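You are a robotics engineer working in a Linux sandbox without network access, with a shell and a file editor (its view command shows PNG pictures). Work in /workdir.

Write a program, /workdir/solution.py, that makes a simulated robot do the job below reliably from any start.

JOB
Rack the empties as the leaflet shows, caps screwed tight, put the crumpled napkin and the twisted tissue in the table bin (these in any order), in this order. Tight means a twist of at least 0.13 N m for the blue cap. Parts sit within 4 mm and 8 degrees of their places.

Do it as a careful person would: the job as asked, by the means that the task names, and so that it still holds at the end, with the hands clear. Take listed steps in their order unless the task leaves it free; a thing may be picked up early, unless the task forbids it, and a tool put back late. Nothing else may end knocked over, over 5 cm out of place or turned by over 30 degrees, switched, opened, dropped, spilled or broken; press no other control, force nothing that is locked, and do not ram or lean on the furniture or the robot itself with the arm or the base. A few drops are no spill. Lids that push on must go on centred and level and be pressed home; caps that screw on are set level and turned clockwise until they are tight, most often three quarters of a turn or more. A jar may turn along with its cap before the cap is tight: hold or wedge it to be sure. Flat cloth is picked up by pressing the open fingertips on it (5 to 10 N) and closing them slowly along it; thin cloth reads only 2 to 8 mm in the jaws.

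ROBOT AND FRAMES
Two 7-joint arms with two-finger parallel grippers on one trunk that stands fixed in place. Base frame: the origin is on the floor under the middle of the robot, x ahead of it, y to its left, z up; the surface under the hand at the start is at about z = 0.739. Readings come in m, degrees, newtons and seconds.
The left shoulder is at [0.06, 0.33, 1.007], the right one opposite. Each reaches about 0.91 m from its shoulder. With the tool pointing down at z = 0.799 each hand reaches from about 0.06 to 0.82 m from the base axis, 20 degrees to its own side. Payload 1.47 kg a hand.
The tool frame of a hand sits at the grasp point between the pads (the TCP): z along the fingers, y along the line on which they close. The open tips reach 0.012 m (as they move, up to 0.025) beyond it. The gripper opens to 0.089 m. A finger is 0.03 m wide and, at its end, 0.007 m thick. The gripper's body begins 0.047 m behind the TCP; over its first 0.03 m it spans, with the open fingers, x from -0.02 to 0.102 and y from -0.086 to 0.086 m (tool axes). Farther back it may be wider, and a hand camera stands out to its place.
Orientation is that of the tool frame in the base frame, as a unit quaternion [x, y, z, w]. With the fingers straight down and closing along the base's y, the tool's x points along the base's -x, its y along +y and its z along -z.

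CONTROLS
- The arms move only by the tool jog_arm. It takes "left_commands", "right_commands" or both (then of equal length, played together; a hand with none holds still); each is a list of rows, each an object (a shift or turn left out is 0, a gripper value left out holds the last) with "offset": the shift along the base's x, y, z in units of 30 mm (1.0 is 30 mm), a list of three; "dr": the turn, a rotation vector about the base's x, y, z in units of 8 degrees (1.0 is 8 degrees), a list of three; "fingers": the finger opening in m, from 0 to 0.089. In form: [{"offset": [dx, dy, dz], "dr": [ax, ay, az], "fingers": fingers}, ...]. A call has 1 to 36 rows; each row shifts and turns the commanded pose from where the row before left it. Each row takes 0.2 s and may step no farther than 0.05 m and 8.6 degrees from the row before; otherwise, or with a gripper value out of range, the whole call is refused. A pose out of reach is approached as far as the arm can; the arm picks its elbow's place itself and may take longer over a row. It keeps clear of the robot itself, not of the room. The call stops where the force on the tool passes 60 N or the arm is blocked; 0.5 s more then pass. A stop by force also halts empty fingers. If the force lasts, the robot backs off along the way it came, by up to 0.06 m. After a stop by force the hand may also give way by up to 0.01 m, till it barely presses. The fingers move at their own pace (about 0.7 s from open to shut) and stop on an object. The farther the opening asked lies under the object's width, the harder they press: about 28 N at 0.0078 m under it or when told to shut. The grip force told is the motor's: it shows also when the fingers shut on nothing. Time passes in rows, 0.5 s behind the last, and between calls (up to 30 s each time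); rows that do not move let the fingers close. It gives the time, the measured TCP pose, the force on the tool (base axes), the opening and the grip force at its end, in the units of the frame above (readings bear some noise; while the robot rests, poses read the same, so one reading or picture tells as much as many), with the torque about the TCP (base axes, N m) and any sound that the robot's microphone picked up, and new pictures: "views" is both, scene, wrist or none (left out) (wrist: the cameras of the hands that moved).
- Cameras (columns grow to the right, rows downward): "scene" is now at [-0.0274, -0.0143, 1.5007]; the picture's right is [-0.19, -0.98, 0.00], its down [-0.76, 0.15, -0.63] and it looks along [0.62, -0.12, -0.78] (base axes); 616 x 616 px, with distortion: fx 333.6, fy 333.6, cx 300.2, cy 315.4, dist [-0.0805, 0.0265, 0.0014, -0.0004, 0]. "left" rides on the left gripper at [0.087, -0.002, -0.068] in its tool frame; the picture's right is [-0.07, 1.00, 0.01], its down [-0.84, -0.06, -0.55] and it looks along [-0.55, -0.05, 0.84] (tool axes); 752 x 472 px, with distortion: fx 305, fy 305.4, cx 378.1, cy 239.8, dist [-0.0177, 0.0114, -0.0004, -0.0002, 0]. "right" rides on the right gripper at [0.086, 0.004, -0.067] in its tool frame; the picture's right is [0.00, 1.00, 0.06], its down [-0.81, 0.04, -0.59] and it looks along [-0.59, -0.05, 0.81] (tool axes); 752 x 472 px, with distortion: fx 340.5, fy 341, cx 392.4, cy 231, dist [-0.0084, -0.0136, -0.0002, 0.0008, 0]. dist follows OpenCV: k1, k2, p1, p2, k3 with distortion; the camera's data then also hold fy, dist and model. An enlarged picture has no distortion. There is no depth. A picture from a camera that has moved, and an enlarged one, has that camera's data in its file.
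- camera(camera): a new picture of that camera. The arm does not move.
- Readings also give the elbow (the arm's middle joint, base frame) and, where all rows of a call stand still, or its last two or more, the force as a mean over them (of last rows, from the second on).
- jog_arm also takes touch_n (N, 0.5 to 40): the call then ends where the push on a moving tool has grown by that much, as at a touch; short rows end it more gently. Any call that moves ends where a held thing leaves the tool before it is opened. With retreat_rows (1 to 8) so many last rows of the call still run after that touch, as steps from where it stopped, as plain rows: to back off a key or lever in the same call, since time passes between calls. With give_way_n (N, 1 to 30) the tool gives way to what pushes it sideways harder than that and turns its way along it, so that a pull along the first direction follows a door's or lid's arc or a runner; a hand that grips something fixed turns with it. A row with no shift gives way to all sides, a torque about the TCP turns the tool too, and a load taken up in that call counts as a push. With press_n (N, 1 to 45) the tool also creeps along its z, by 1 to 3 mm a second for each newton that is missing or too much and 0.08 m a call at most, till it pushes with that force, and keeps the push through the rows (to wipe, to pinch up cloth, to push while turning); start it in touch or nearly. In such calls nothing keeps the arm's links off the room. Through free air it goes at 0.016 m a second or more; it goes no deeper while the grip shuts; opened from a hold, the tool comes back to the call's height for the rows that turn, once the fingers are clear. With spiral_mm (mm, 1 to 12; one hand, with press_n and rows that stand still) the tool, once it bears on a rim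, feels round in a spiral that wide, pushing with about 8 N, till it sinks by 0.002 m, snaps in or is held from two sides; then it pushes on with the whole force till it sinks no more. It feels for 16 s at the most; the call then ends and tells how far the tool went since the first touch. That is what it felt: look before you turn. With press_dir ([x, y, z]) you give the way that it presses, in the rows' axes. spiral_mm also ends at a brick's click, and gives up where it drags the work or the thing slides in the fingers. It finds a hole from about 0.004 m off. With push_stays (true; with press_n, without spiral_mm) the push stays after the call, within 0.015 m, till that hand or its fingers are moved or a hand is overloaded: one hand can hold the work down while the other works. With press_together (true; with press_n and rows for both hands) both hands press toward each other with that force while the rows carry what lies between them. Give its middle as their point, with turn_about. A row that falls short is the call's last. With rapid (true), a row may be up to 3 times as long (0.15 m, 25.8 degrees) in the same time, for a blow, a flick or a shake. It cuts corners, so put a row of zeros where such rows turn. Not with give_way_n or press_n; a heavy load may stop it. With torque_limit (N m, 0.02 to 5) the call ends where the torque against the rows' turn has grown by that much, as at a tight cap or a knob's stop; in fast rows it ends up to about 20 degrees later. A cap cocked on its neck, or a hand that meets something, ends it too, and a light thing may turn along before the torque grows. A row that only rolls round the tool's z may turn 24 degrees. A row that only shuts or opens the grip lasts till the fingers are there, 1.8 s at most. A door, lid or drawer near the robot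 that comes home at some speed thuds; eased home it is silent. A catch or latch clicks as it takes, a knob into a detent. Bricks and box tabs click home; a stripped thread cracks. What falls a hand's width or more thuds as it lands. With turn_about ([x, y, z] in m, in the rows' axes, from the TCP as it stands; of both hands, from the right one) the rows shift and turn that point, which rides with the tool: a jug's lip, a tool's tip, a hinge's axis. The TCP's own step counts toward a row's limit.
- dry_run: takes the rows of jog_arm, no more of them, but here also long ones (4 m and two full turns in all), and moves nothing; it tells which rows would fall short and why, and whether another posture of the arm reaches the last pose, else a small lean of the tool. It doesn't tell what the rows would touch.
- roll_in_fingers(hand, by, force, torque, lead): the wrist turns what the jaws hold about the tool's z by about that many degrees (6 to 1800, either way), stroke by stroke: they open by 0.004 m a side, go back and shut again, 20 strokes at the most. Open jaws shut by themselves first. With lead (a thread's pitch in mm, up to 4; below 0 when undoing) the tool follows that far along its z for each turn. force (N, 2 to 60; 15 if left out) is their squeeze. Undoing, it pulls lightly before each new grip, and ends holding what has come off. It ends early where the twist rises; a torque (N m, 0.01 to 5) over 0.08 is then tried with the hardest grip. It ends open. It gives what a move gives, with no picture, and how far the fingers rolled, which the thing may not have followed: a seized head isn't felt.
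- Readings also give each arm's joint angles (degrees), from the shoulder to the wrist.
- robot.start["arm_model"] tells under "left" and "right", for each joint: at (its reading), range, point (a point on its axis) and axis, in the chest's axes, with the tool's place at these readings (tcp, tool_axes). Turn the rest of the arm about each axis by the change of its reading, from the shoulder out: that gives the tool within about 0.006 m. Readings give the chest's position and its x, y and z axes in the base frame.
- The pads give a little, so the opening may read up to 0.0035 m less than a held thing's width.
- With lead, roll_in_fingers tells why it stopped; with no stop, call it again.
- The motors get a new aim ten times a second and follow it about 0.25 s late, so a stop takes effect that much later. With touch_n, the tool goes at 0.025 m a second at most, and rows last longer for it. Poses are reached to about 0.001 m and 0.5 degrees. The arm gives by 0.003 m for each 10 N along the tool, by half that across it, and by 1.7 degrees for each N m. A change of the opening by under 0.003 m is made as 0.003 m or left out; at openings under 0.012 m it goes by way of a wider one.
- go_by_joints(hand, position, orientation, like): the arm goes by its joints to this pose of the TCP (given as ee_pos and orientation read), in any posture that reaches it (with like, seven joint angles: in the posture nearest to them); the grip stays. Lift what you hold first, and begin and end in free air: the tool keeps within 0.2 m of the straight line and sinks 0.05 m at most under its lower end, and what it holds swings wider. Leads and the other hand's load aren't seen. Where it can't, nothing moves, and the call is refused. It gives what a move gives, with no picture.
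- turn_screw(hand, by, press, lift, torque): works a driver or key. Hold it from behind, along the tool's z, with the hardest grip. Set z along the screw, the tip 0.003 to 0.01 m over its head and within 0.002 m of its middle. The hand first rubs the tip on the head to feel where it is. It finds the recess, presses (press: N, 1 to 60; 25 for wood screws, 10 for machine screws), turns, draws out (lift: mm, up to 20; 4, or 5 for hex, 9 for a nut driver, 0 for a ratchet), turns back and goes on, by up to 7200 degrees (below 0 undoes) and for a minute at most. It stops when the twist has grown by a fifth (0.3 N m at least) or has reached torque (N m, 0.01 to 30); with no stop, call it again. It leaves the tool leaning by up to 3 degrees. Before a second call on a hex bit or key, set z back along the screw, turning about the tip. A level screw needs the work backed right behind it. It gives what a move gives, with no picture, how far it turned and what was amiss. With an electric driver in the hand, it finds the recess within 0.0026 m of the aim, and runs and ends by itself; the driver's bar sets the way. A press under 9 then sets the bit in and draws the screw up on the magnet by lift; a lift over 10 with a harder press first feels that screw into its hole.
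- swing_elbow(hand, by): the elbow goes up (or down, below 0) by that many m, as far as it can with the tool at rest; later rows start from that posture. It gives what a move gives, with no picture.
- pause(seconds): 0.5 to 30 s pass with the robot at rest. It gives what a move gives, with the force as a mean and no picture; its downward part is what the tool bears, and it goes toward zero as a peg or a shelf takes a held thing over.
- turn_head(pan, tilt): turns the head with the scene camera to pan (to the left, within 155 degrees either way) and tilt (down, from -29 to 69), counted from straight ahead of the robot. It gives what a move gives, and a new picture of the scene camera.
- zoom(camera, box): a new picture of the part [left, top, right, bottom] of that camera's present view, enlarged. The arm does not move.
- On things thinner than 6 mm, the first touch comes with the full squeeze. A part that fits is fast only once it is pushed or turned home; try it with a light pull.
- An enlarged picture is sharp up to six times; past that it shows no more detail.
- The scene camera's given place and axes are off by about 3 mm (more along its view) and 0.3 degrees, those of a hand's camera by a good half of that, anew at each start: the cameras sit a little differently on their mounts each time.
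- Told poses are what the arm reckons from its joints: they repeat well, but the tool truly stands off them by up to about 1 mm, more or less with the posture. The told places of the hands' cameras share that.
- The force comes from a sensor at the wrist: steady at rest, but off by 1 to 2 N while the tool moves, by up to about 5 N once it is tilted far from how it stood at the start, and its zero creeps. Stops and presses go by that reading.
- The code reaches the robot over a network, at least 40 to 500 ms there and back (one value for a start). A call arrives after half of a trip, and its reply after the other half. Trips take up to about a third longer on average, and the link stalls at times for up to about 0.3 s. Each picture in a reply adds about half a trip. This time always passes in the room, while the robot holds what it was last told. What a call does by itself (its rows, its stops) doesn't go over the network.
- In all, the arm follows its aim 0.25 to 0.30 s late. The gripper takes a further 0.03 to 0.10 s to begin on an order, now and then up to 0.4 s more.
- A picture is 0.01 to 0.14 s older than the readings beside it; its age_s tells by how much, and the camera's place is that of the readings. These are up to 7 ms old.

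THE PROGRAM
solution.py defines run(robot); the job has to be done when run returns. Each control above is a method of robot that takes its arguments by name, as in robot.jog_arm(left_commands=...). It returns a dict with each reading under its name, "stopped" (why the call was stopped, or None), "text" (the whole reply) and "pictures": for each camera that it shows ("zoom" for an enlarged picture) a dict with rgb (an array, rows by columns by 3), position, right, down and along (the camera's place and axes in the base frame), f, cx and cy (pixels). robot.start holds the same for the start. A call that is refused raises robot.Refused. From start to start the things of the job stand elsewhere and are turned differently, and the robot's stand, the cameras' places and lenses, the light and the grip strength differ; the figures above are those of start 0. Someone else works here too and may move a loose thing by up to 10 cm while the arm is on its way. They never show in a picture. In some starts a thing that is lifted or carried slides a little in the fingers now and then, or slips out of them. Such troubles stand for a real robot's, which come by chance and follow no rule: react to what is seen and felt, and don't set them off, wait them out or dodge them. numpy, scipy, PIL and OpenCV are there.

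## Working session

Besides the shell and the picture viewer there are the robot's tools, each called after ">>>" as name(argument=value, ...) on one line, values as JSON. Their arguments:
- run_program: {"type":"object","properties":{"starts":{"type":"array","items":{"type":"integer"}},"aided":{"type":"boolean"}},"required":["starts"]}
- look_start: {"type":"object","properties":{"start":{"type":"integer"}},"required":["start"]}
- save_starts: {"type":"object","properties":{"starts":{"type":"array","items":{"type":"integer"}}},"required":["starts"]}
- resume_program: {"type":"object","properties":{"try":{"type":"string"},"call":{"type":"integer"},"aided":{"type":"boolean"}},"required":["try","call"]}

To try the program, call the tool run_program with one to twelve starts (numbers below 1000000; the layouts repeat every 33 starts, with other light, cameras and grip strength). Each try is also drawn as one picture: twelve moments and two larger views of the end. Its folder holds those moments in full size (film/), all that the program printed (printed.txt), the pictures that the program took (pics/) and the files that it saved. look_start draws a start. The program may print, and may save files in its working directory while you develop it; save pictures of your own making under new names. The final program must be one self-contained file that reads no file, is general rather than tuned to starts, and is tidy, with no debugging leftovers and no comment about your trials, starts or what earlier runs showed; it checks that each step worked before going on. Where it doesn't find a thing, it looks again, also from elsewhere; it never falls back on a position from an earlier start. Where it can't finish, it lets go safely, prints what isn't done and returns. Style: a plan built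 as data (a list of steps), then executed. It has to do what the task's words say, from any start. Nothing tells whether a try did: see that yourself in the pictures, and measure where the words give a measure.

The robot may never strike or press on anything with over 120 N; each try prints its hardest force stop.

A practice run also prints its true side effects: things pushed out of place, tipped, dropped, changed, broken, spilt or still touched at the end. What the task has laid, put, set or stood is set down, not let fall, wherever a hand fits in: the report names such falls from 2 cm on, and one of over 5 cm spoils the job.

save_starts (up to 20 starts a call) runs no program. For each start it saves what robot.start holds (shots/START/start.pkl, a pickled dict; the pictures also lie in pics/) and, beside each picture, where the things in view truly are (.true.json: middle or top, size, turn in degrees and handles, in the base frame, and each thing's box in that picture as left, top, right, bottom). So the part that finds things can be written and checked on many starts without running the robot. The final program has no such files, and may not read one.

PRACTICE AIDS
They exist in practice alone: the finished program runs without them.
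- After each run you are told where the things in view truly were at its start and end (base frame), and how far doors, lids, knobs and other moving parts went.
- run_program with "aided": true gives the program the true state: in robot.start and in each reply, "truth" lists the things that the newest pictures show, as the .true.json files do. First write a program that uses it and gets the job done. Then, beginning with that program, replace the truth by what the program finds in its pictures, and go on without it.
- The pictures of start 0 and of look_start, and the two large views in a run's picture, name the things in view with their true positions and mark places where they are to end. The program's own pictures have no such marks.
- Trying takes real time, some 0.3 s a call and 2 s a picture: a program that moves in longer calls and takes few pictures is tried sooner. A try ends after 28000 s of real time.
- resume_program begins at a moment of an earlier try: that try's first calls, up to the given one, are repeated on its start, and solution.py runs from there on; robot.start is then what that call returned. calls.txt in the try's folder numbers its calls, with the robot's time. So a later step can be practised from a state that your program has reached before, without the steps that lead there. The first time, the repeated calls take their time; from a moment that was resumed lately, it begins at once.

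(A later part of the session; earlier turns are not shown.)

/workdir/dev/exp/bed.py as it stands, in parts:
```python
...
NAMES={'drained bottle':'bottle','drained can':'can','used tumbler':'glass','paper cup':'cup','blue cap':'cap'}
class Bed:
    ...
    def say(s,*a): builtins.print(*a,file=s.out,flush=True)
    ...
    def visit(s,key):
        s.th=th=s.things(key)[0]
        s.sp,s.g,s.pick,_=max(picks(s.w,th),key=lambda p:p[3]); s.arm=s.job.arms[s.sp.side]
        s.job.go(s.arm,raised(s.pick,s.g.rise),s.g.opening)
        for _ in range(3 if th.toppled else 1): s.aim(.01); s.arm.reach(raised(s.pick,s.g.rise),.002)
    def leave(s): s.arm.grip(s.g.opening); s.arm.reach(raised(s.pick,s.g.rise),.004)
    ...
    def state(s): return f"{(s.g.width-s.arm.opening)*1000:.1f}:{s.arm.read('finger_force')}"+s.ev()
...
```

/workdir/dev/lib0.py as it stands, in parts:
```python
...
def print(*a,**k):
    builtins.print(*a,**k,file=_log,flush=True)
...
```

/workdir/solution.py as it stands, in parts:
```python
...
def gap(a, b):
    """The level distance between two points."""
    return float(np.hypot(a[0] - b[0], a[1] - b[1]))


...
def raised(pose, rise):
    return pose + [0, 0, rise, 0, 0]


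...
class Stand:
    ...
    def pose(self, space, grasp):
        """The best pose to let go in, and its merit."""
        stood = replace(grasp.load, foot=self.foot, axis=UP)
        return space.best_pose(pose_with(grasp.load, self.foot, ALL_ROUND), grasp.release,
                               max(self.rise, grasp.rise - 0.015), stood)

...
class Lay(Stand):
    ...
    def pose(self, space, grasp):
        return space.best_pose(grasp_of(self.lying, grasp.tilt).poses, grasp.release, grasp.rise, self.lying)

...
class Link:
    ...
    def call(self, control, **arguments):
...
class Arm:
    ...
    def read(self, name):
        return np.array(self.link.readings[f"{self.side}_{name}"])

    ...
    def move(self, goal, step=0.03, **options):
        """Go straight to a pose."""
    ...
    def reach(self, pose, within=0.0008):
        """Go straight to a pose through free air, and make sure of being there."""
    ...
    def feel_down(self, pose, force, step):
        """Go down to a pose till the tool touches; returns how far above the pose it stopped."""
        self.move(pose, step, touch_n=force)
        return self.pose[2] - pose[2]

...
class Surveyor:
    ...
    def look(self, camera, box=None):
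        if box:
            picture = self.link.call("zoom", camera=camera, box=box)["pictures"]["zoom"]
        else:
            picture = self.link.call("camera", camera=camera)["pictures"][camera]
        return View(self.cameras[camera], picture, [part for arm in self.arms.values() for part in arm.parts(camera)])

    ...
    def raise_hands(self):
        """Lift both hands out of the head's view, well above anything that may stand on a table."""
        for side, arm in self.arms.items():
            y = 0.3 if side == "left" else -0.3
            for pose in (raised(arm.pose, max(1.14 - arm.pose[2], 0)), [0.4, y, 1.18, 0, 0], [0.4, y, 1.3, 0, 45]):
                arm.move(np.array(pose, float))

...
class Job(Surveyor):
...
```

```bash
cd /workdir; ls runs | tail -22 | tr '\n' ' '; cat dev/exp/bed.py; cat dev/exp/glass.py; cat runs/061*/out.txt | cut -c1-220 | head -70
```

```text
052_start46 052_start52 052_start66 052_start68 052_start71 052_start99 053_start68 054_start34 055_start34 056_start34 057_start34 058_start34 059_start34 060_start34 061_start68 062_start68 063_start34 063_start52 063_start66 063_start68 063_start71 063_start73 
import builtins
NAMES={'drained bottle':'bottle','drained can':'can','used tumbler':'glass','paper cup':'cup','blue cap':'cap'}
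class Bed:
    def __init__(s,robot):
        s.job=job=Job(robot); s.w=w=job.world; job.raise_hands(); v=job.look('scene'); T=list(job.link.readings['truth']); T+=[t for t in robot.start['truth'] if t['name'] not in [u['name'] for u in T]]
        b=[t for t in T if t['name']=='drained bottle']; z=[t for t in T if t['name']=='drained can'][0]['foot_top_z'][0]
        w.table=find_table(v,z); s.s=sc=max(b[0]['size'])/.172
        c=[t for t in T if 'caddy' in t['name']]
        if c: w.caddy=Caddy(np.array([*c[0]['centre'][:2],z]),c[0]['yaw']+90,sc)
        else:
            v.camera.wood=wood_tint(v,w.table.grid(0.02))
            w.caddy,_=find_fixture([v], Caddy, w.table.grid(0.01).reshape(-1, 3), w.table.yaw + np.arange(-75, 76, 7.5), [1])
        for t in T:
            if 'centre' not in t: continue
            spot=np.array([*t['centre'][:2],z])
            if t['name']=='table bin': w.bin=Thing(KINDS['bin'],spot,UP,np.full(2,1.05))
            if t['name'] in NAMES:
                th=Thing(KINDS[NAMES[t['name']]],spot,UP,np.full(2,sc))
                w.loose.append(th.laid_down(spot,t['yaw']-92) if t['tilt']>45 else th)
        s.out=open('out.txt','w')
    def say(s,*a): builtins.print(*a,file=s.out,flush=True)
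    def things(s,key): return [t for t in s.w.loose if key==('lying' if t.toppled else 'neck' if t.kind.name=='bottle' else t.kind.name)]
    def aim(s,spread):
        th=s.th; vw=s.job.look(s.arm.side); vw.cover_before(th,s.w.bodies())
        f,_=find_near([vw],th,spread); th.foot,th.axis=f.foot,f.axis
        t=min((t for t in s.job.link.readings['truth'] if NAMES.get(t['name'])==th.kind.name),key=lambda t:gap(t['centre'],th.middle))
        th.foot=th.foot+(t['centre']-th.middle)*[1,1,0]
        if not th.toppled and t['tilt']>10: raise Setback('fell')
        s.g=grasp_of(th,s.g.tilt); ps=s.sp.windings(s.g.poses); s.pick=ps[np.argmin(np.abs(ps[:,3]-s.pick[3]))]
    def visit(s,key):
        s.th=th=s.things(key)[0]
        s.sp,s.g,s.pick,_=max(picks(s.w,th),key=lambda p:p[3]); s.arm=s.job.arms[s.sp.side]
        s.job.go(s.arm,raised(s.pick,s.g.rise),s.g.opening)
        for _ in range(3 if th.toppled else 1): s.aim(.01); s.arm.reach(raised(s.pick,s.g.rise),.002)
    def leave(s): s.arm.grip(s.g.opening); s.arm.reach(raised(s.pick,s.g.rise),.004)
    def ev(s):
        r=s.job.link.readings; return 'C'*('crack' in r['text'])+'L'*('left the' in (r['stopped'] or ''))
    def state(s): return f"{(s.g.width-s.arm.opening)*1000:.1f}:{s.arm.read('finger_force')}"+s.ev()
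    def rows(s,*ds,**k):
        s.arm.jog([{'fingers':float(np.clip(s.g.width-d/1000,0,.089))} for d in ds],**k); return s.state()
def run(robot):
    b=Bed(robot); b.visit('glass'); b.arm.move(b.pick,.006); R=b.rows
    R(5,5); o=[]
    for d in np.arange(0,3.3,.3): R(-5); o.append(f'{d:.1f}>'+R(d))
    b.say('sweep',*o)
    R(-5); b.say('one row',R(4),R(4),'deeper',R(8),'open to 4',R(4))
    R(-25); b.say('overshoot',R(15,4),R(4))
    R(-25); b.say('overshoot',R(8,4),R(4))
    R(-5); b.say('touch_n',R(4,touch_n=10),R(4)); R(-5); b.say('give',R(4,give_way_n=10),R(4))
    b.leave(); b.visit('cup'); b.arm.move(b.pick,.006)
    for d in (3,5,7,9,12):
        o=[]
        for a in (5,8,12,18,25): R(-a); o.append(R(d)+'/'+R(d))
        b.say('cup',d,*o)
    b.leave()
sweep 0.0>0.1:0.0 0.3>0.1:0.0 0.6>0.1:0.0 0.9>0.6:0.9 1.2>0.6:2.3 1.5>0.6:2.9 1.8>0.8:18.7 2.1>0.8:18.8 2.4>0.8:18.4 2.7>0.6:18.4 3.0>0.6:19.4
one row 0.6:18.6 0.6:19.0 deeper 0.6:22.1 open to 4 0.6:17.1
overshoot 0.8:17.2 0.8:16.8
overshoot 0.8:16.5 0.8:16.8
touch_n 0.8:18.3 0.8:18.7
give 0.8:19.1 0.8:19.1
cup 3 0.7:0.0L/3.1:1.2 2.8:1.0/2.8:1.3 2.8:0.1L/2.8:1.2 2.8:0.1L/2.8:0.8 3.1:1.1/3.1:1.7
cup 5 3.9:2.5/3.9:2.0 4.3:2.4/3.9:2.6 4.3:2.9/4.3:2.3 4.3:2.9/4.3:3.1 4.3:2.9/4.3:3.0
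cup 7 5.5:4.4/5.5:3.9 5.1:3.9/5.1:3.9 5.5:4.3/5.5:4.4 5.1:3.6/5.1:3.6 5.5:4.2/5.5:4.3
cup 9 6.7:6.4/6.7:6.7 6.7:5.6/6.7:6.1 6.3:5.8/6.3:6.0 6.7:6.2/6.7:6.4 6.7:5.3/6.3:6.0
cup 12 8.3:9.4/8.3:9.2 8.8:8.9/8.8:9.8 8.3:9.6/8.3:9.6 8.3:8.8/8.3:8.9 8.3:9.1/8.3:9.6
```

```bash
cd /workdir; cat > dev/exp/first.py <<'EOF'
def run(robot):
    b=Bed(robot); R=b.rows; job=b.job
    def F():
        return float(b.arm.read('finger_force'))
    def rel():
        job.look(b.arm.side); p,a=b.arm.frame
        ts=[t for t in job.link.readings['truth'] if NAMES.get(t['name'])==b.th.kind.name]
        if not ts: return np.zeros(3),-1
        t=min(ts,key=lambda t:gap(t['centre'],p))
        return (np.array(t['centre'])-p)@a*1000,t['tilt']
    for key in ('can','neck','lying'):
        try:
            b.visit(key); arm=b.arm; arm.move(b.pick,.006); arm.reach(b.pick)
            d={'can':-1,'neck':-1,'lying':1}[key]; o=[]
            while d<6:
                R(d-4); s=R(d,d,d); f=[F()]
                for _ in range(3): job.link.call('pause',seconds=.5); f.append(F())
                o.append(f'{d}>{s}{f[1:]}')
                if np.mean(f[1:])>.17: break
                d+=1
            b.say(key,arm.side,'tilt',b.pick[4],*o)
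            o=[]
            for a in (4,4,4,4,4,12,12,12,4,4): R(d-a); o.append(R(d,d,d))
            b.say('   again',*o)
            r0,t0=rel(); st=[arm.move(raised(b.pick,.03))]; r1,t1=rel(); o=[b.state()]
            for k in range(3):
                st.append(arm.move(raised(b.pick,.12))); st.append(arm.move(raised(b.pick,.03))); o.append(b.state())
            job.link.call('pause',seconds=15); r2,t2=rel()
            b.say('   lift',np.round(r1-r0,1),t0,t1,'then',np.round(r2-r0,1),t2,*o,[s[:60] for s in st if s])
            if key=='lying':
                up=raised(b.pick,.14); st=[arm.move(up)]; up[4]=b.g.tilt; st.append(arm.move(up)); r3,t3=rel()
                b.say('   stood',np.round(r3-r0,1),t3,arm.pose[4],b.g.tilt,b.state(),[s[:60] for s in st if s]); arm.move(raised(b.pick,.14))
            arm.move(raised(b.pick,.02)); s=arm.move(raised(b.pick,-.005),.001,touch_n=1.0); r3,t3=rel()
            b.say('   down',round((arm.pose[2]-b.pick[2])*1000,1),np.round(r3-r0,1),t3,b.state(),(s or '')[:70])
            b.leave()
        except Setback as e:
            b.say(key,'setback',e)
            with suppress(Setback): b.leave()
EOF
cat src/*.py dev/exp/bed.py dev/exp/first.py > solution.py; python -c "import ast;ast.parse(open('solution.py').read())"
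```

```text
(no output)
```

>>> run_program(starts=[34,52,68], aided=true)

```text
start 34: the program ran to its end; ended at 310 s after 193 calls; force stops 0; side effects: none; picture: runs/064_start34/film.png
truly, at the start (base frame, m): drained bottle middle [0.591, -0.487, 0.813], turned -122.0 degrees; drained bottle middle [0.442, -0.469, 0.755], turned 143.0 degrees; drained can middle [0.819, 0.201, 0.795], turned -18.0 degrees; used tumbler middle [0.594, -0.376, 0.773], turned 46.0 degrees; used tumbler middle [0.465, -0.612, 0.773], turned -8.0 degrees; paper cup middle [0.421, 0.142, 0.765], turned 53.0 degrees; blue cap middle [0.449, -0.325, 0.737], turned 175.0 degrees; blue cap middle [0.52, 0.083, 0.737], turned 163.0 degrees; crumpled napkin middle [0.506, 0.261, 0.744]; twisted tissue middle [0.51, 0.137, 0.742]; table bin middle [0.64, 0.123, 0.795], turned -85.0 degrees; clearing caddy middle [0.606, -0.155, 0.749], turned -121.0 degrees
truly, at the end (base frame, m): drained bottle middle [0.592, -0.487, 0.813], turned -122.0 degrees; drained bottle middle [0.441, -0.469, 0.755], turned 143.0 degrees; drained can middle [0.82, 0.201, 0.795], turned -19.0 degrees; used tumbler middle [0.594, -0.376, 0.773], turned 46.0 degrees; used tumbler middle [0.465, -0.612, 0.773], turned -8.0 degrees; paper cup middle [0.421, 0.142, 0.765], turned 53.0 degrees; blue cap middle [0.449, -0.325, 0.737], turned 175.0 degrees; blue cap middle [0.52, 0.083, 0.737], turned 163.0 degrees; crumpled napkin middle [0.506, 0.261, 0.744]; twisted tissue middle [0.51, 0.137, 0.742]; clearing caddy middle [0.606, -0.155, 0.749], turned -121.0 degrees

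start 52: the program ran to its end; ended at 385 s after 197 calls; force stops 0; side effects: none; picture: runs/064_start52/film.png
truly, at the start (base frame, m): drained bottle middle [0.79, 0.042, 0.819], turned 53.0 degrees; drained bottle middle [0.574, -0.327, 0.761], turned 139.0 degrees; drained can middle [0.45, -0.084, 0.801], turned -43.0 degrees; used tumbler middle [0.428, 0.258, 0.779], turned -126.0 degrees; used tumbler middle [0.793, -0.239, 0.779], turned 69.0 degrees; paper cup middle [0.469, 0.476, 0.771], turned -154.0 degrees; blue cap middle [0.605, -0.23, 0.744], turned -93.0 degrees; blue cap middle [0.47, 0.132, 0.744], turned 48.0 degrees; crumpled napkin middle [0.472, 0.392, 0.75]; table bin top [0.649, 0.296, 0.743], turned 115.0 degrees; twisted tissue middle [0.506, 0.272, 0.748]; clearing caddy middle [0.611, -0.013, 0.756], turned -101.0 degrees; table bin middle [0.649, 0.296, 0.805], turned 115.0 degrees
truly, at the end (base frame, m): drained bottle middle [0.79, 0.042, 0.819], turned 53.0 degrees; drained bottle middle [0.572, -0.329, 0.761], turned 139.0 degrees; drained can middle [0.45, -0.084, 0.801], turned -42.0 degrees; used tumbler middle [0.428, 0.258, 0.779], turned -126.0 degrees; used tumbler middle [0.793, -0.239, 0.779], turned 69.0 degrees; paper cup middle [0.469, 0.476, 0.771], turned -154.0 degrees; blue cap middle [0.605, -0.23, 0.744], turned -93.0 degrees; blue cap middle [0.47, 0.132, 0.744], turned 48.0 degrees; crumpled napkin middle [0.472, 0.392, 0.75]; twisted tissue middle [0.506, 0.272, 0.748]; clearing caddy middle [0.611, -0.013, 0.756], turned -101.0 degrees

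start 68: the program ran to its end; ended at 287 s after 182 calls; force stops 0; side effects: none; picture: runs/064_start68/film.png
truly, at the start (base frame, m): drained bottle middle [0.52, -0.308, 0.829], turned -56.0 degrees; drained bottle middle [0.473, -0.455, 0.769], turned 157.0 degrees; drained can middle [0.812, -0.236, 0.81], turned 22.0 degrees; used tumbler middle [0.672, 0.379, 0.787], turned -138.0 degrees; used tumbler middle [0.342, 0.046, 0.787], turned 121.0 degrees; paper cup middle [0.729, -0.249, 0.779], turned -51.0 degrees; blue cap middle [0.424, -0.015, 0.751], turned -180.0 degrees; blue cap middle [0.391, -0.26, 0.751], turned -133.0 degrees; crumpled napkin middle [0.376, 0.287, 0.757]; twisted tissue middle [0.414, 0.168, 0.755]; clearing caddy middle [0.599, -0.078, 0.763], turned -111.0 degrees; table bin middle [0.576, 0.194, 0.809], turned 17.0 degrees
truly, at the end (base frame, m): drained bottle middle [0.52, -0.308, 0.829], turned -56.0 degrees; drained bottle middle [0.473, -0.455, 0.769], turned 157.0 degrees; drained can middle [0.812, -0.236, 0.81], turned 21.0 degrees; used tumbler middle [0.672, 0.379, 0.787], turned -138.0 degrees; used tumbler middle [0.342, 0.046, 0.787], turned 121.0 degrees; paper cup middle [0.729, -0.249, 0.779], turned -51.0 degrees; blue cap middle [0.424, -0.015, 0.751], turned -180.0 degrees; blue cap middle [0.391, -0.26, 0.751], turned -133.0 degrees; crumpled napkin middle [0.376, 0.287, 0.757]; twisted tissue middle [0.414, 0.168, 0.755]; clearing caddy middle [0.599, -0.078, 0.763], turned -111.0 degrees
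```

```bash
cd /workdir; for s in 34 52 68; do echo == $s; cat runs/064_start$s/out.txt | cut -c1-330; done
```

```text
== 34
can left tilt 24.000000000000004 -1>-0.7:0.0[0.0, 0.0, 0.1] 0>0.3:0.1[0.2, 0.1, 0.0] 1>0.7:1.3[1.4, 1.1, 1.7]
   again 0.3:0.8 0.7:0.9 0.7:1.0 0.3:0.8 0.7:1.0 0.7:1.0 0.3:0.4 0.7:1.0 0.7:0.4 0.3:0.4
   lift [-0.4 -0.1 -0.1] 0 1 then [ 0.1 -0.4  0.1] 1 0.3:0.3 0.3:0.5 0.3:0.7 0.3:1.0 []
   down -0.8 [ 0.7  0.1 -1.4] 0 0.3:0.1 stopped in row 23 (left hand): the force on the tool changed by as muc
neck right tilt 0.0 -1>-1.2:0.0[0.0, 0.1, 0.0] 0>0.3:0.1[0.1, 0.0, 0.0] 1>1.0:0.1[0.0, 0.1, 0.1] 2>1.3:0.9[0.9, 1.3, 1.4]
   again 1.7:2.2 1.3:0.8 1.7:2.4 1.3:0.8 1.7:1.7 1.3:1.0 1.7:2.2 1.3:0.9 1.7:1.7 1.3:1.2
   lift [ 0.8  0.1 -2. ] 0 0 then [ 0.2 -0.3 -0. ] 0 1.3:0.6 1.3:0.9 1.3:1.0 1.3:0.3 []
   down 0.6 [-0.4 -0.3 -0.1] 0 1.3:0.6 stopped in row 21 (right hand): the force on the tool changed by as mu
lying right tilt -15.0 1>0.8:0.1[0.1, 0.1, 0.1] 2>1.5:0.0[0.4, 0.6, 0.7]
   again 1.5:0.2 1.5:0.5 1.5:0.0 1.5:0.0 1.8:0.1 1.8:0.0 1.8:0.0 1.8:0.0 1.8:0.1 1.8:0.1
   lift [ 8.6 -0.6 29.4] 92 92 then [ 8.4 -0.7 29.7] 92 1.8:0.1 1.8:0.0 1.8:0.2 1.8:0.1 []
   stood [-136.3   -1.2    9.6] 92 75.02306964284054 75.0 1.8:0.1 []
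   down -4.8 [-1.7 -0.1 -4. ] 92 1.8:0.0 
== 52
can right tilt 0.0 -1>-0.2:0.0[0.1, 0.1, 0.1] 0>0.2:0.9[1.0, 0.7, 0.8]
   again 0.2:1.1 -0.2:0.1 -0.2:0.5 -0.2:0.6 -0.2:0.1 -0.2:0.0 -0.2:0.1 -0.2:0.2 -0.2:0.1 -0.2:0.0
   lift [ 0.5  0.2 30.5] 0 0 then [-0.2 -0.2 30. ] 0 -0.2:0.1 -0.2:0.1 -0.2:0.0 -0.2:0.1 []
   down -4.6 [-0.3 -0.1 -4.2] 0 -0.2:0.0 
neck left tilt 24.000000000000004 -1>-1.2:0.1[0.0, 0.0, 0.0] 0>0.0:0.1[0.1, 0.1, 0.0] 1>0.8:0.6[0.1, 0.1, 0.4]
   again 0.8:0.0 0.8:0.1 0.8:0.0 0.8:0.1 0.8:0.1 0.8:0.1 0.8:0.0 0.8:0.2 0.8:0.0 0.8:0.0
   lift [-13.3   0.5  27.8] 0 0 then [-12.9   0.1  28.1] 0 0.8:0.1 0.8:0.0 0.8:0.0 0.8:0.1 []
   down -0.5 [-0.7 -0.1 -0.4] 0 0.8:0.0 stopped in row 22 (left hand): the force on the tool changed by as muc
lying right tilt -33.0 1>1.1:0.2[0.0, 0.0, 0.0] 2>1.8:0.9[0.1, 0.1, 0.7]
   again 1.8:0.0 1.8:0.1 1.8:0.0 1.8:0.1 1.8:0.0 1.8:0.1 1.8:0.0 1.8:0.0 1.8:0.2 1.8:0.2
   lift [16.9  0.3 24.9] 92 92 then [15.7 -0.5 26.2] 92 1.8:0.1 1.8:0.1 1.8:0.2 1.8:0.1 []
   stood [-126.1   -1.3   47.7] 92 56.79631346108148 57.0 1.8:0.0 []
   down -5.4 [-5.1  0.5 -3.2] 92 1.8:0.0 
== 68
can right tilt 16.0 -1>-0.5:0.0[0.0, 0.1, 0.1] 0>-0.1:0.2[1.1, 0.0, 0.6]
   again -0.1:0.1 -0.1:0.5 -0.1:0.0 -0.1:0.0 -0.1:0.1 -0.1:0.2 -0.1:0.0 -0.1:0.1 -0.1:0.0 -0.1:0.0
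   lift [-7.1 -0.7 27.7] 0 0 then [-7.9 -0.9 29.3] 0 -0.1:0.0 -0.1:0.1 -0.1:0.1 -0.1:0.0 []
   down -6.1 [ 1.7  0.6 -6.2] 0 -0.1:0.0 
neck right tilt 0.0 -1>-0.8:0.1[0.0, 0.1, 0.0] 0>-0.1:0.1[0.1, 0.1, 0.0] 1>1.1:0.0[0.2, 0.1, 0.1] 2>1.5:1.0[0.9, 0.5, 0.4]
   again 1.5:1.3 1.9:0.8 1.5:0.9 1.5:0.0 1.9:1.1 1.5:1.2 1.1:1.0 1.9:1.5 1.5:0.7 1.1:0.6
   lift [ 0.1 -0.7 -0.1] 0 1 then [-1.1 -0.7 -0.2] 1 1.1:1.0 1.1:1.0 1.1:0.8 1.5:0.3 []
   down -1.1 [-1.3 -0.3 -1.1] 0 1.5:0.7 stopped in row 23 (right hand): the force on the tool changed by as mu
lying right tilt 15.0 1>1.3:0.2[0.6, 0.3, 0.2]
   again 1.7:0.1 1.7:0.2 1.7:0.0 1.7:0.0 1.7:0.0 1.7:0.1 1.7:0.1 1.7:0.0 1.7:0.1 1.7:0.1
   lift [-9.1  0.6 28. ] 92 92 then [-8.7  0.6 28.1] 92 1.7:0.0 1.7:0.0 1.7:0.0 1.7:0.1 []
   stood [135.7   0.7   8.7] 92 -75.33208457088121 -75.0 1.7:0.0 []
   down -5.5 [ 1.8 -0.2 -5.1] 92 1.7:0.2 
```

```bash
cd /workdir; sed -i 's/if np.mean(f\[1:\])>.17: break/if np.mean(f[1:])>.65 and min(f[1:])>.35: break/' dev/exp/first.py; cat src/*.py dev/exp/bed.py dev/exp/first.py > solution.py
```

```text
(no output)
```

>>> run_program(starts=[52,68,49], aided=true)

```text
start 52: the program ran to its end; ended at 395 s after 207 calls; force stops 0; side effects: clr can broken; picture: runs/065_start52/film.png
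truly, at the start (base frame, m): drained bottle middle [0.79, 0.042, 0.819], turned 53.0 degrees; drained bottle middle [0.574, -0.327, 0.761], turned 139.0 degrees; drained can middle [0.45, -0.084, 0.801], turned -43.0 degrees; used tumbler middle [0.428, 0.258, 0.779], turned -126.0 degrees; used tumbler middle [0.793, -0.239, 0.779], turned 69.0 degrees; paper cup middle [0.469, 0.476, 0.771], turned -154.0 degrees; blue cap middle [0.605, -0.23, 0.744], turned -93.0 degrees; blue cap middle [0.47, 0.132, 0.744], turned 48.0 degrees; crumpled napkin middle [0.472, 0.392, 0.75]; table bin top [0.649, 0.296, 0.743], turned 115.0 degrees; twisted tissue middle [0.506, 0.272, 0.748]; clearing caddy middle [0.611, -0.013, 0.756], turned -101.0 degrees; table bin middle [0.649, 0.296, 0.805], turned 115.0 degrees
truly, at the end (base frame, m): drained bottle middle [0.79, 0.042, 0.819], turned 54.0 degrees; drained bottle middle [0.574, -0.327, 0.761], turned 139.0 degrees; drained can middle [0.45, -0.084, 0.801], turned -43.0 degrees; used tumbler middle [0.428, 0.258, 0.779], turned -126.0 degrees; used tumbler middle [0.793, -0.239, 0.779], turned 69.0 degrees; paper cup middle [0.469, 0.476, 0.771], turned -154.0 degrees; blue cap middle [0.605, -0.23, 0.744], turned -93.0 degrees; blue cap middle [0.47, 0.132, 0.744], turned 48.0 degrees; crumpled napkin middle [0.472, 0.392, 0.75]; twisted tissue middle [0.506, 0.272, 0.748]; clearing caddy middle [0.611, -0.013, 0.756], turned -101.0 degrees

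start 68: the program ran to its end; ended at 318 s after 204 calls; force stops 0; side effects: none; picture: runs/065_start68/film.png
truly, at the start (base frame, m): drained bottle middle [0.52, -0.308, 0.829], turned -56.0 degrees; drained bottle middle [0.473, -0.455, 0.769], turned 157.0 degrees; drained can middle [0.812, -0.236, 0.81], turned 22.0 degrees; used tumbler middle [0.672, 0.379, 0.787], turned -138.0 degrees; used tumbler middle [0.342, 0.046, 0.787], turned 121.0 degrees; paper cup middle [0.729, -0.249, 0.779], turned -51.0 degrees; blue cap middle [0.424, -0.015, 0.751], turned -180.0 degrees; blue cap middle [0.391, -0.26, 0.751], turned -133.0 degrees; crumpled napkin middle [0.376, 0.287, 0.757]; twisted tissue middle [0.414, 0.168, 0.755]; clearing caddy middle [0.599, -0.078, 0.763], turned -111.0 degrees; table bin middle [0.576, 0.194, 0.809], turned 17.0 degrees
truly, at the end (base frame, m): drained bottle middle [0.519, -0.307, 0.829], turned -56.0 degrees; drained bottle middle [0.473, -0.455, 0.769], turned 158.0 degrees; drained can middle [0.812, -0.236, 0.81], turned 22.0 degrees; used tumbler middle [0.672, 0.379, 0.787], turned -138.0 degrees; used tumbler middle [0.342, 0.046, 0.787], turned 121.0 degrees; paper cup middle [0.729, -0.249, 0.779], turned -51.0 degrees; blue cap middle [0.424, -0.015, 0.751], turned -180.0 degrees; blue cap middle [0.391, -0.26, 0.751], turned -133.0 degrees; crumpled napkin middle [0.376, 0.287, 0.757]; twisted tissue middle [0.414, 0.168, 0.755]; clearing caddy middle [0.599, -0.078, 0.763], turned -111.0 degrees

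start 49: the program ran to its end; ended at 302 s after 187 calls; force stops 0; side effects: none; picture: runs/065_start49/film.png
truly, at the start (base frame, m): drained bottle middle [0.689, -0.291, 0.825], turned 62.0 degrees; drained bottle middle [0.476, -0.345, 0.764], turned 174.0 degrees; drained can middle [0.455, -0.178, 0.806], turned 176.0 degrees; used tumbler middle [0.59, -0.21, 0.783], turned 9.0 degrees; used tumbler middle [0.635, -0.371, 0.783], turned -3.0 degrees; paper cup middle [0.615, 0.402, 0.775], turned 30.0 degrees; blue cap middle [0.432, 0.034, 0.746], turned 5.0 degrees; blue cap middle [0.427, 0.196, 0.746], turned -42.0 degrees; crumpled napkin middle [0.44, 0.373, 0.752]; twisted tissue middle [0.476, 0.254, 0.75]; table bin middle [0.654, 0.22, 0.803], turned -66.0 degrees; clearing caddy middle [0.637, -0.014, 0.759], turned -100.0 degrees
truly, at the end (base frame, m): drained bottle middle [0.689, -0.291, 0.825], turned 61.0 degrees; drained bottle middle [0.478, -0.346, 0.764], turned 174.0 degrees; drained can middle [0.456, -0.178, 0.806], turned 175.0 degrees; used tumbler middle [0.59, -0.21, 0.783], turned 9.0 degrees; used tumbler middle [0.635, -0.371, 0.783], turned -3.0 degrees; paper cup middle [0.615, 0.402, 0.775], turned 30.0 degrees; blue cap middle [0.432, 0.034, 0.746], turned 5.0 degrees; blue cap middle [0.427, 0.196, 0.746], turned -42.0 degrees; crumpled napkin middle [0.44, 0.373, 0.752]; twisted tissue middle [0.476, 0.254, 0.75]; clearing caddy middle [0.637, -0.014, 0.759], turned -100.0 degrees
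```

```bash
cd /workdir; for s in 52 68 49; do echo == $s; cat runs/065_start$s/out.txt | sed 's/stopped in row//g; s/the force on the tool changed by as mu.*/TOUCH/' | cut -c1-300; done
```

```text
== 52
can right tilt 0.0 -1>-0.2:0.1[0.0, 0.0, 0.0] 0>0.2:1.3[1.1, 1.1, 0.3] 1>0.6:2.0[1.9, 2.1, 1.7]
   again 1.4:0.1CL 1.4:0.1 1.4:0.1 1.4:0.0 1.4:0.0 1.4:0.1 1.4:0.0 1.4:0.0 1.4:0.0 1.4:0.0
   lift [ 0.5 -0.9 30.6] 0 0 then [ 0.2 -0.3 30. ] 0 1.4:0.0 1.4:0.0 1.4:0.0 1.4:0.1 []
   down -5.2 [-0.1 -0.9 -5. ] 0 1.4:0.2 
neck left tilt 24.000000000000004 -1>-0.8:0.0[0.0, 0.0, 0.1] 0>0.0:0.1[0.0, 0.0, 0.0] 1>0.8:0.7[0.9, 1.5, 0.7]
   again 0.8:0.5 0.8:0.1 0.8:0.1 0.8:0.0 0.8:0.1 0.8:0.0 0.8:0.0 0.8:0.1 0.8:0.1 0.8:0.1
   lift [-11.   -0.9  28.1] 0 0 then [-12.9  -0.1  28.9] 0 0.8:0.0 0.8:0.0 0.8:0.0 0.8:0.1 []
   down -5.9 [ 3.  -0.2 -5.2] 0 0.8:0.0 
lying right tilt -33.0 1>1.4:0.1[0.1, 0.1, 0.0] 2>2.2:0.8[0.5, 0.5, 0.2] 3>2.6:0.8[1.1, 1.1, 0.7]
   again 0.7:0.1L 2.6:0.0 2.6:0.0 2.6:0.1 2.6:0.1 2.6:0.0 2.6:0.1 2.6:0.1 2.6:0.0 2.6:0.1
   lift [16.7 -0.  25.6] 92 92 then [15.6  0.1 26.2] 92 2.6:0.0 2.6:0.1 2.6:0.0 2.6:0.0 []
   stood [-127.     0.4   47.9] 92 57.02165562250039 57.0 2.6:0.1 []
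   down -6.2 [-3.7 -0.2 -4.5] 92 2.6:0.0 
== 68
can right tilt 16.0 -1>-0.5:0.1[0.0, 0.0, 0.1] 0>-0.1:0.4[1.2, 0.8, 0.2] 1>0.3:2.0[2.2, 2.0, 1.7]
   again 0.3:2.2 0.3:2.5 0.3:2.7 0.3:2.6 0.3:2.6 0.3:2.1 0.3:2.2 0.3:3.1 0.3:2.4 0.3:2.5
   lift [ 0.9 -0.3 -0.4] 0 0 then [-0.2  0.1 -0.7] 0 0.3:3.3 0.3:2.8 0.3:3.0 0.3:2.9 []
   down -0.5 [-0.1  0.3 -0.5] 0 0.3:2.8  23 (right hand): TOUCH
neck right tilt 0.0 -1>-1.3:0.1[0.0, 0.0, 0.0] 0>-0.6:0.1[0.2, 0.0, 0.0] 1>0.7:0.0[0.1, 0.0, 0.1] 2>1.5:0.7[0.4, 1.0, 0.5] 3>2.3:2.0[2.1, 2.4, 2.6]
   again 1.9:2.8L 2.3:1.8 2.7:0.7L 2.3:0.6 2.7:1.6 2.7:0.8 2.3:0.7 2.7:1.2 2.7:0.7 2.3:0.3
   lift [ 1.5 -0.7 -0.6] 0 1 then [ 0.3  0.2 -0.1] 0 2.3:0.8 2.3:0.4 2.3:0.6 2.3:1.0 []
   down -0.4 [-0.3 -0.2 -1.6] 0 2.3:1.3  22 (right hand): TOUCH
lying right tilt 15.0 1>1.3:0.7[0.4, 0.4, 0.3] 2>2.1:0.7[0.1, 0.2, 0.0] 3>2.9:0.7[1.3, 0.3, 1.3] 4>3.3:1.3[1.2, 1.1, 1.4]
   again 3.7:2.1 2.9:2.0L 4.1:2.6 3.7:1.3 3.3:1.4 3.7:1.3 4.1:0.1L 3.7:0.4 3.7:0.7 3.3:0.8
   lift [-0.6  0.2 -0.2] 92 91 then [-0.5 -0.3 -0.4] 92 3.3:0.1 3.3:0.1 3.3:0.5 3.3:0.4 []
   stood [0.4 1.  0.5] 1 -75.24506245233204 -75.0 3.3:0.7 []
   down -0.1 [-0.7 -0.  -0.3] 92 3.3:0.6  21 (right hand): TOUCH
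== 49
can right tilt 0.0 -1>-1.0:0.1[0.1, 0.1, 0.1] 0>0.1:0.2[0.0, 0.1, 0.2] 1>0.1:2.2[2.2, 1.6, 1.3]
   again 0.4:2.4 0.4:2.4 0.1:0.8 0.4:2.3 0.4:1.9 0.1:0.5 0.4:1.5 0.4:2.5 0.1:1.0 0.4:2.2
   lift [-0.4  0.2  0.2] 0 0 then [-0.6 -0.4  0.3] 0 0.4:1.9 0.4:1.9 0.4:2.3 0.4:2.1 []
   down -0.4 [-0.5 -0.3 -0.3] 0 0.4:1.7  22 (right hand): TOUCH
neck right tilt 0.0 -1>-0.5:0.1[0.0, 0.0, 0.1] 0>0.5:0.0[0.1, 0.1, 0.0] 1>0.9:0.8[1.4, 1.1, 1.0]
   again 0.9:0.7 0.9:0.3 0.9:0.1 0.9:0.0 0.9:0.0 0.9:0.0 0.9:0.1 0.9:0.0 0.9:0.0 0.9:0.0
   lift [ 1.  -0.  29.9] 0 0 then [ 1.4 -0.5 29.8] 0 0.9:0.1 0.9:0.0 0.9:0.2 0.9:0.1 []
   down -5.4 [-0.7 -0.3 -5.4] 0 0.5:0.8  26 (right hand): TOUCH
lying right tilt 25.0 1>1.0:0.0[0.1, 0.0, 0.0] 2>2.1:0.2[0.7, 0.8, 0.7]
   again 2.1:0.3 2.1:0.2 2.1:0.1 2.1:0.0 2.1:0.1 2.1:0.0 2.1:0.0 2.1:0.0 2.1:0.0 2.1:0.1
   lift [-11.6   5.8  26.5] 92 91 then [-11.8   1.9  26.6] 92 2.1:0.0 2.1:0.0 2.1:0.0 2.1:0.1 []
   stood [133.3   4.   29.1] 92 -65.23603058338632 -65.0 2.1:0.1 []
   down -5.2 [ 3.3  0.2 -4.8] 92 2.1:0.1 
```

```bash
cd /workdir; cat > dev/exp/faint.py <<'EOF'
import builtins
def run(robot):
    job=Job(robot); job.raise_hands(); out=open('out.txt','w')
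    for side,sg in (('left',1),('right',-1)):
        arm=job.arms[side]
        for p in ([.5,.25*sg,1.08,-30*sg,0],[.68,.1*sg,1.08,-20*sg,20],[.5,.35*sg,1.08,60*sg,50]):
            p=np.array(p,float); arm.move(p); arm.move(p); o=[]
            for f,st in product((.6,.9,1.3),(.001,.003)):
                arm.move(p); o.append(f'{f}/{st*1000:.0f}:{arm.feel_down(raised(p,-.034),f,st)*1000:.0f}')
            builtins.print(side,p,*o,file=out,flush=True)
        arm.move(np.array([.4,.3*sg,1.25,0,40]))
EOF
cat src/*.py dev/exp/faint.py > solution.py
```

```text
(no output)
```

>>> run_program(starts=[52,68], aided=true)

```text
start 52: the program ran to its end; ended at 257 s after 92 calls; force stops 0; side effects: none; picture: runs/066_start52/film.png
truly, at the start (base frame, m): drained bottle middle [0.79, 0.042, 0.819], turned 53.0 degrees; drained bottle middle [0.574, -0.327, 0.761], turned 139.0 degrees; drained can middle [0.45, -0.084, 0.801], turned -43.0 degrees; used tumbler middle [0.428, 0.258, 0.779], turned -126.0 degrees; used tumbler middle [0.793, -0.239, 0.779], turned 69.0 degrees; paper cup middle [0.469, 0.476, 0.771], turned -154.0 degrees; blue cap middle [0.605, -0.23, 0.744], turned -93.0 degrees; blue cap middle [0.47, 0.132, 0.744], turned 48.0 degrees; crumpled napkin middle [0.472, 0.392, 0.75]; table bin top [0.649, 0.296, 0.743], turned 115.0 degrees; twisted tissue middle [0.506, 0.272, 0.748]; clearing caddy middle [0.611, -0.013, 0.756], turned -101.0 degrees; table bin middle [0.649, 0.296, 0.805], turned 115.0 degrees
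truly, at the end (base frame, m): drained bottle middle [0.79, 0.042, 0.819], turned 53.0 degrees; drained bottle middle [0.574, -0.327, 0.761], turned 139.0 degrees; drained can middle [0.45, -0.084, 0.801], turned -43.0 degrees; used tumbler middle [0.428, 0.258, 0.779], turned -126.0 degrees; used tumbler middle [0.793, -0.239, 0.779], turned 69.0 degrees; paper cup middle [0.469, 0.476, 0.771], turned -154.0 degrees; blue cap middle [0.605, -0.23, 0.744], turned -93.0 degrees; blue cap middle [0.47, 0.132, 0.744], turned 48.0 degrees; crumpled napkin middle [0.472, 0.392, 0.75]; twisted tissue middle [0.506, 0.272, 0.748]

start 68: the program ran to its end; ended at 255 s after 92 calls; force stops 0; side effects: none; picture: runs/066_start68/film.png
truly, at the start (base frame, m): drained bottle middle [0.52, -0.308, 0.829], turned -56.0 degrees; drained bottle middle [0.473, -0.455, 0.769], turned 157.0 degrees; drained can middle [0.812, -0.236, 0.81], turned 22.0 degrees; used tumbler middle [0.672, 0.379, 0.787], turned -138.0 degrees; used tumbler middle [0.342, 0.046, 0.787], turned 121.0 degrees; paper cup middle [0.729, -0.249, 0.779], turned -51.0 degrees; blue cap middle [0.424, -0.015, 0.751], turned -180.0 degrees; blue cap middle [0.391, -0.26, 0.751], turned -133.0 degrees; crumpled napkin middle [0.376, 0.287, 0.757]; twisted tissue middle [0.414, 0.168, 0.755]; clearing caddy middle [0.599, -0.078, 0.763], turned -111.0 degrees; table bin middle [0.576, 0.194, 0.809], turned 17.0 degrees
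truly, at the end (base frame, m): drained bottle middle [0.52, -0.308, 0.829], turned -56.0 degrees; drained bottle middle [0.473, -0.455, 0.769], turned 157.0 degrees; drained can middle [0.812, -0.236, 0.81], turned 22.0 degrees; used tumbler middle [0.672, 0.379, 0.787], turned -138.0 degrees; used tumbler middle [0.342, 0.046, 0.787], turned 121.0 degrees; paper cup middle [0.729, -0.249, 0.779], turned -51.0 degrees; blue cap middle [0.424, -0.015, 0.751], turned -180.0 degrees; blue cap middle [0.391, -0.26, 0.751], turned -133.0 degrees; crumpled napkin middle [0.376, 0.287, 0.757]; twisted tissue middle [0.414, 0.168, 0.755]
```

```bash
cd /workdir; cat runs/066_start*/out.txt; echo; grep -h "touch_n" runs/06[3]_start*/moves.txt runs/036_start*/moves.txt | grep -c "3.0"; for r in 035 036 052 063; do grep -h -A1 "touch_n': 3.0" runs/${r}_start*/moves.txt | grep "down short" | awk '{print int($4)}' | sort -n | uniq -c | tr '\n' ';'; echo; done
```

```text
left [  0.5    0.25   1.08 -30.     0.  ] 0.6/1:28 0.6/3:31 0.9/1:-0 0.9/3:13 1.3/1:-1 1.3/3:-0
left [  0.68   0.1    1.08 -20.    20.  ] 0.6/1:29 0.6/3:22 0.9/1:29 0.9/3:20 1.3/1:-0 1.3/3:1
left [ 0.5   0.35  1.08 60.   50.  ] 0.6/1:31 0.6/3:32 0.9/1:26 0.9/3:9 1.3/1:0 1.3/3:0
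right [ 0.5  -0.25  1.08 30.    0.  ] 0.6/1:8 0.6/3:0 0.9/1:-1 0.9/3:1 1.3/1:-0 1.3/3:-1
right [ 0.68 -0.1   1.08 20.   20.  ] 0.6/1:26 0.6/3:15 0.9/1:1 0.9/3:0 1.3/1:-1 1.3/3:0
right [  0.5   -0.35   1.08 -60.    50.  ] 0.6/1:13 0.6/3:1 0.9/1:-1 0.9/3:0 1.3/1:-1 1.3/3:-0
left [  0.5    0.25   1.08 -30.     0.  ] 0.6/1:26 0.6/3:9 0.9/1:-0 0.9/3:-0 1.3/1:-0 1.3/3:-1
left [  0.68   0.1    1.08 -20.    20.  ] 0.6/1:16 0.6/3:11 0.9/1:2 0.9/3:0 1.3/1:-0 1.3/3:1
left [ 0.5   0.35  1.08 60.   50.  ] 0.6/1:26 0.6/3:0 0.9/1:-0 0.9/3:-0 1.3/1:0 1.3/3:-0
right [ 0.5  -0.25  1.08 30.    0.  ] 0.6/1:-0 0.6/3:25 0.9/1:0 0.9/3:0 1.3/1:-1 1.3/3:-1
right [ 0.68 -0.1   1.08 20.   20.  ] 0.6/1:-1 0.6/3:1 0.9/1:-1 0.9/3:0 1.3/1:0 1.3/3:0
right [  0.5   -0.35   1.08 -60.    50.  ] 0.6/1:-1 0.6/3:0 0.9/1:-0 0.9/3:-1 1.3/1:-1 1.3/3:0

190

      3 -1;      1 11;      3 12;      3 13;      1 15;

      1 -2;      2 -1;      1 10;      2 12;      1 13;      1 14;      1 15;grep: runs/035_start*/moves.txt: No such file or directory
grep: runs/052_start*/moves.txt: No such file or directory
```

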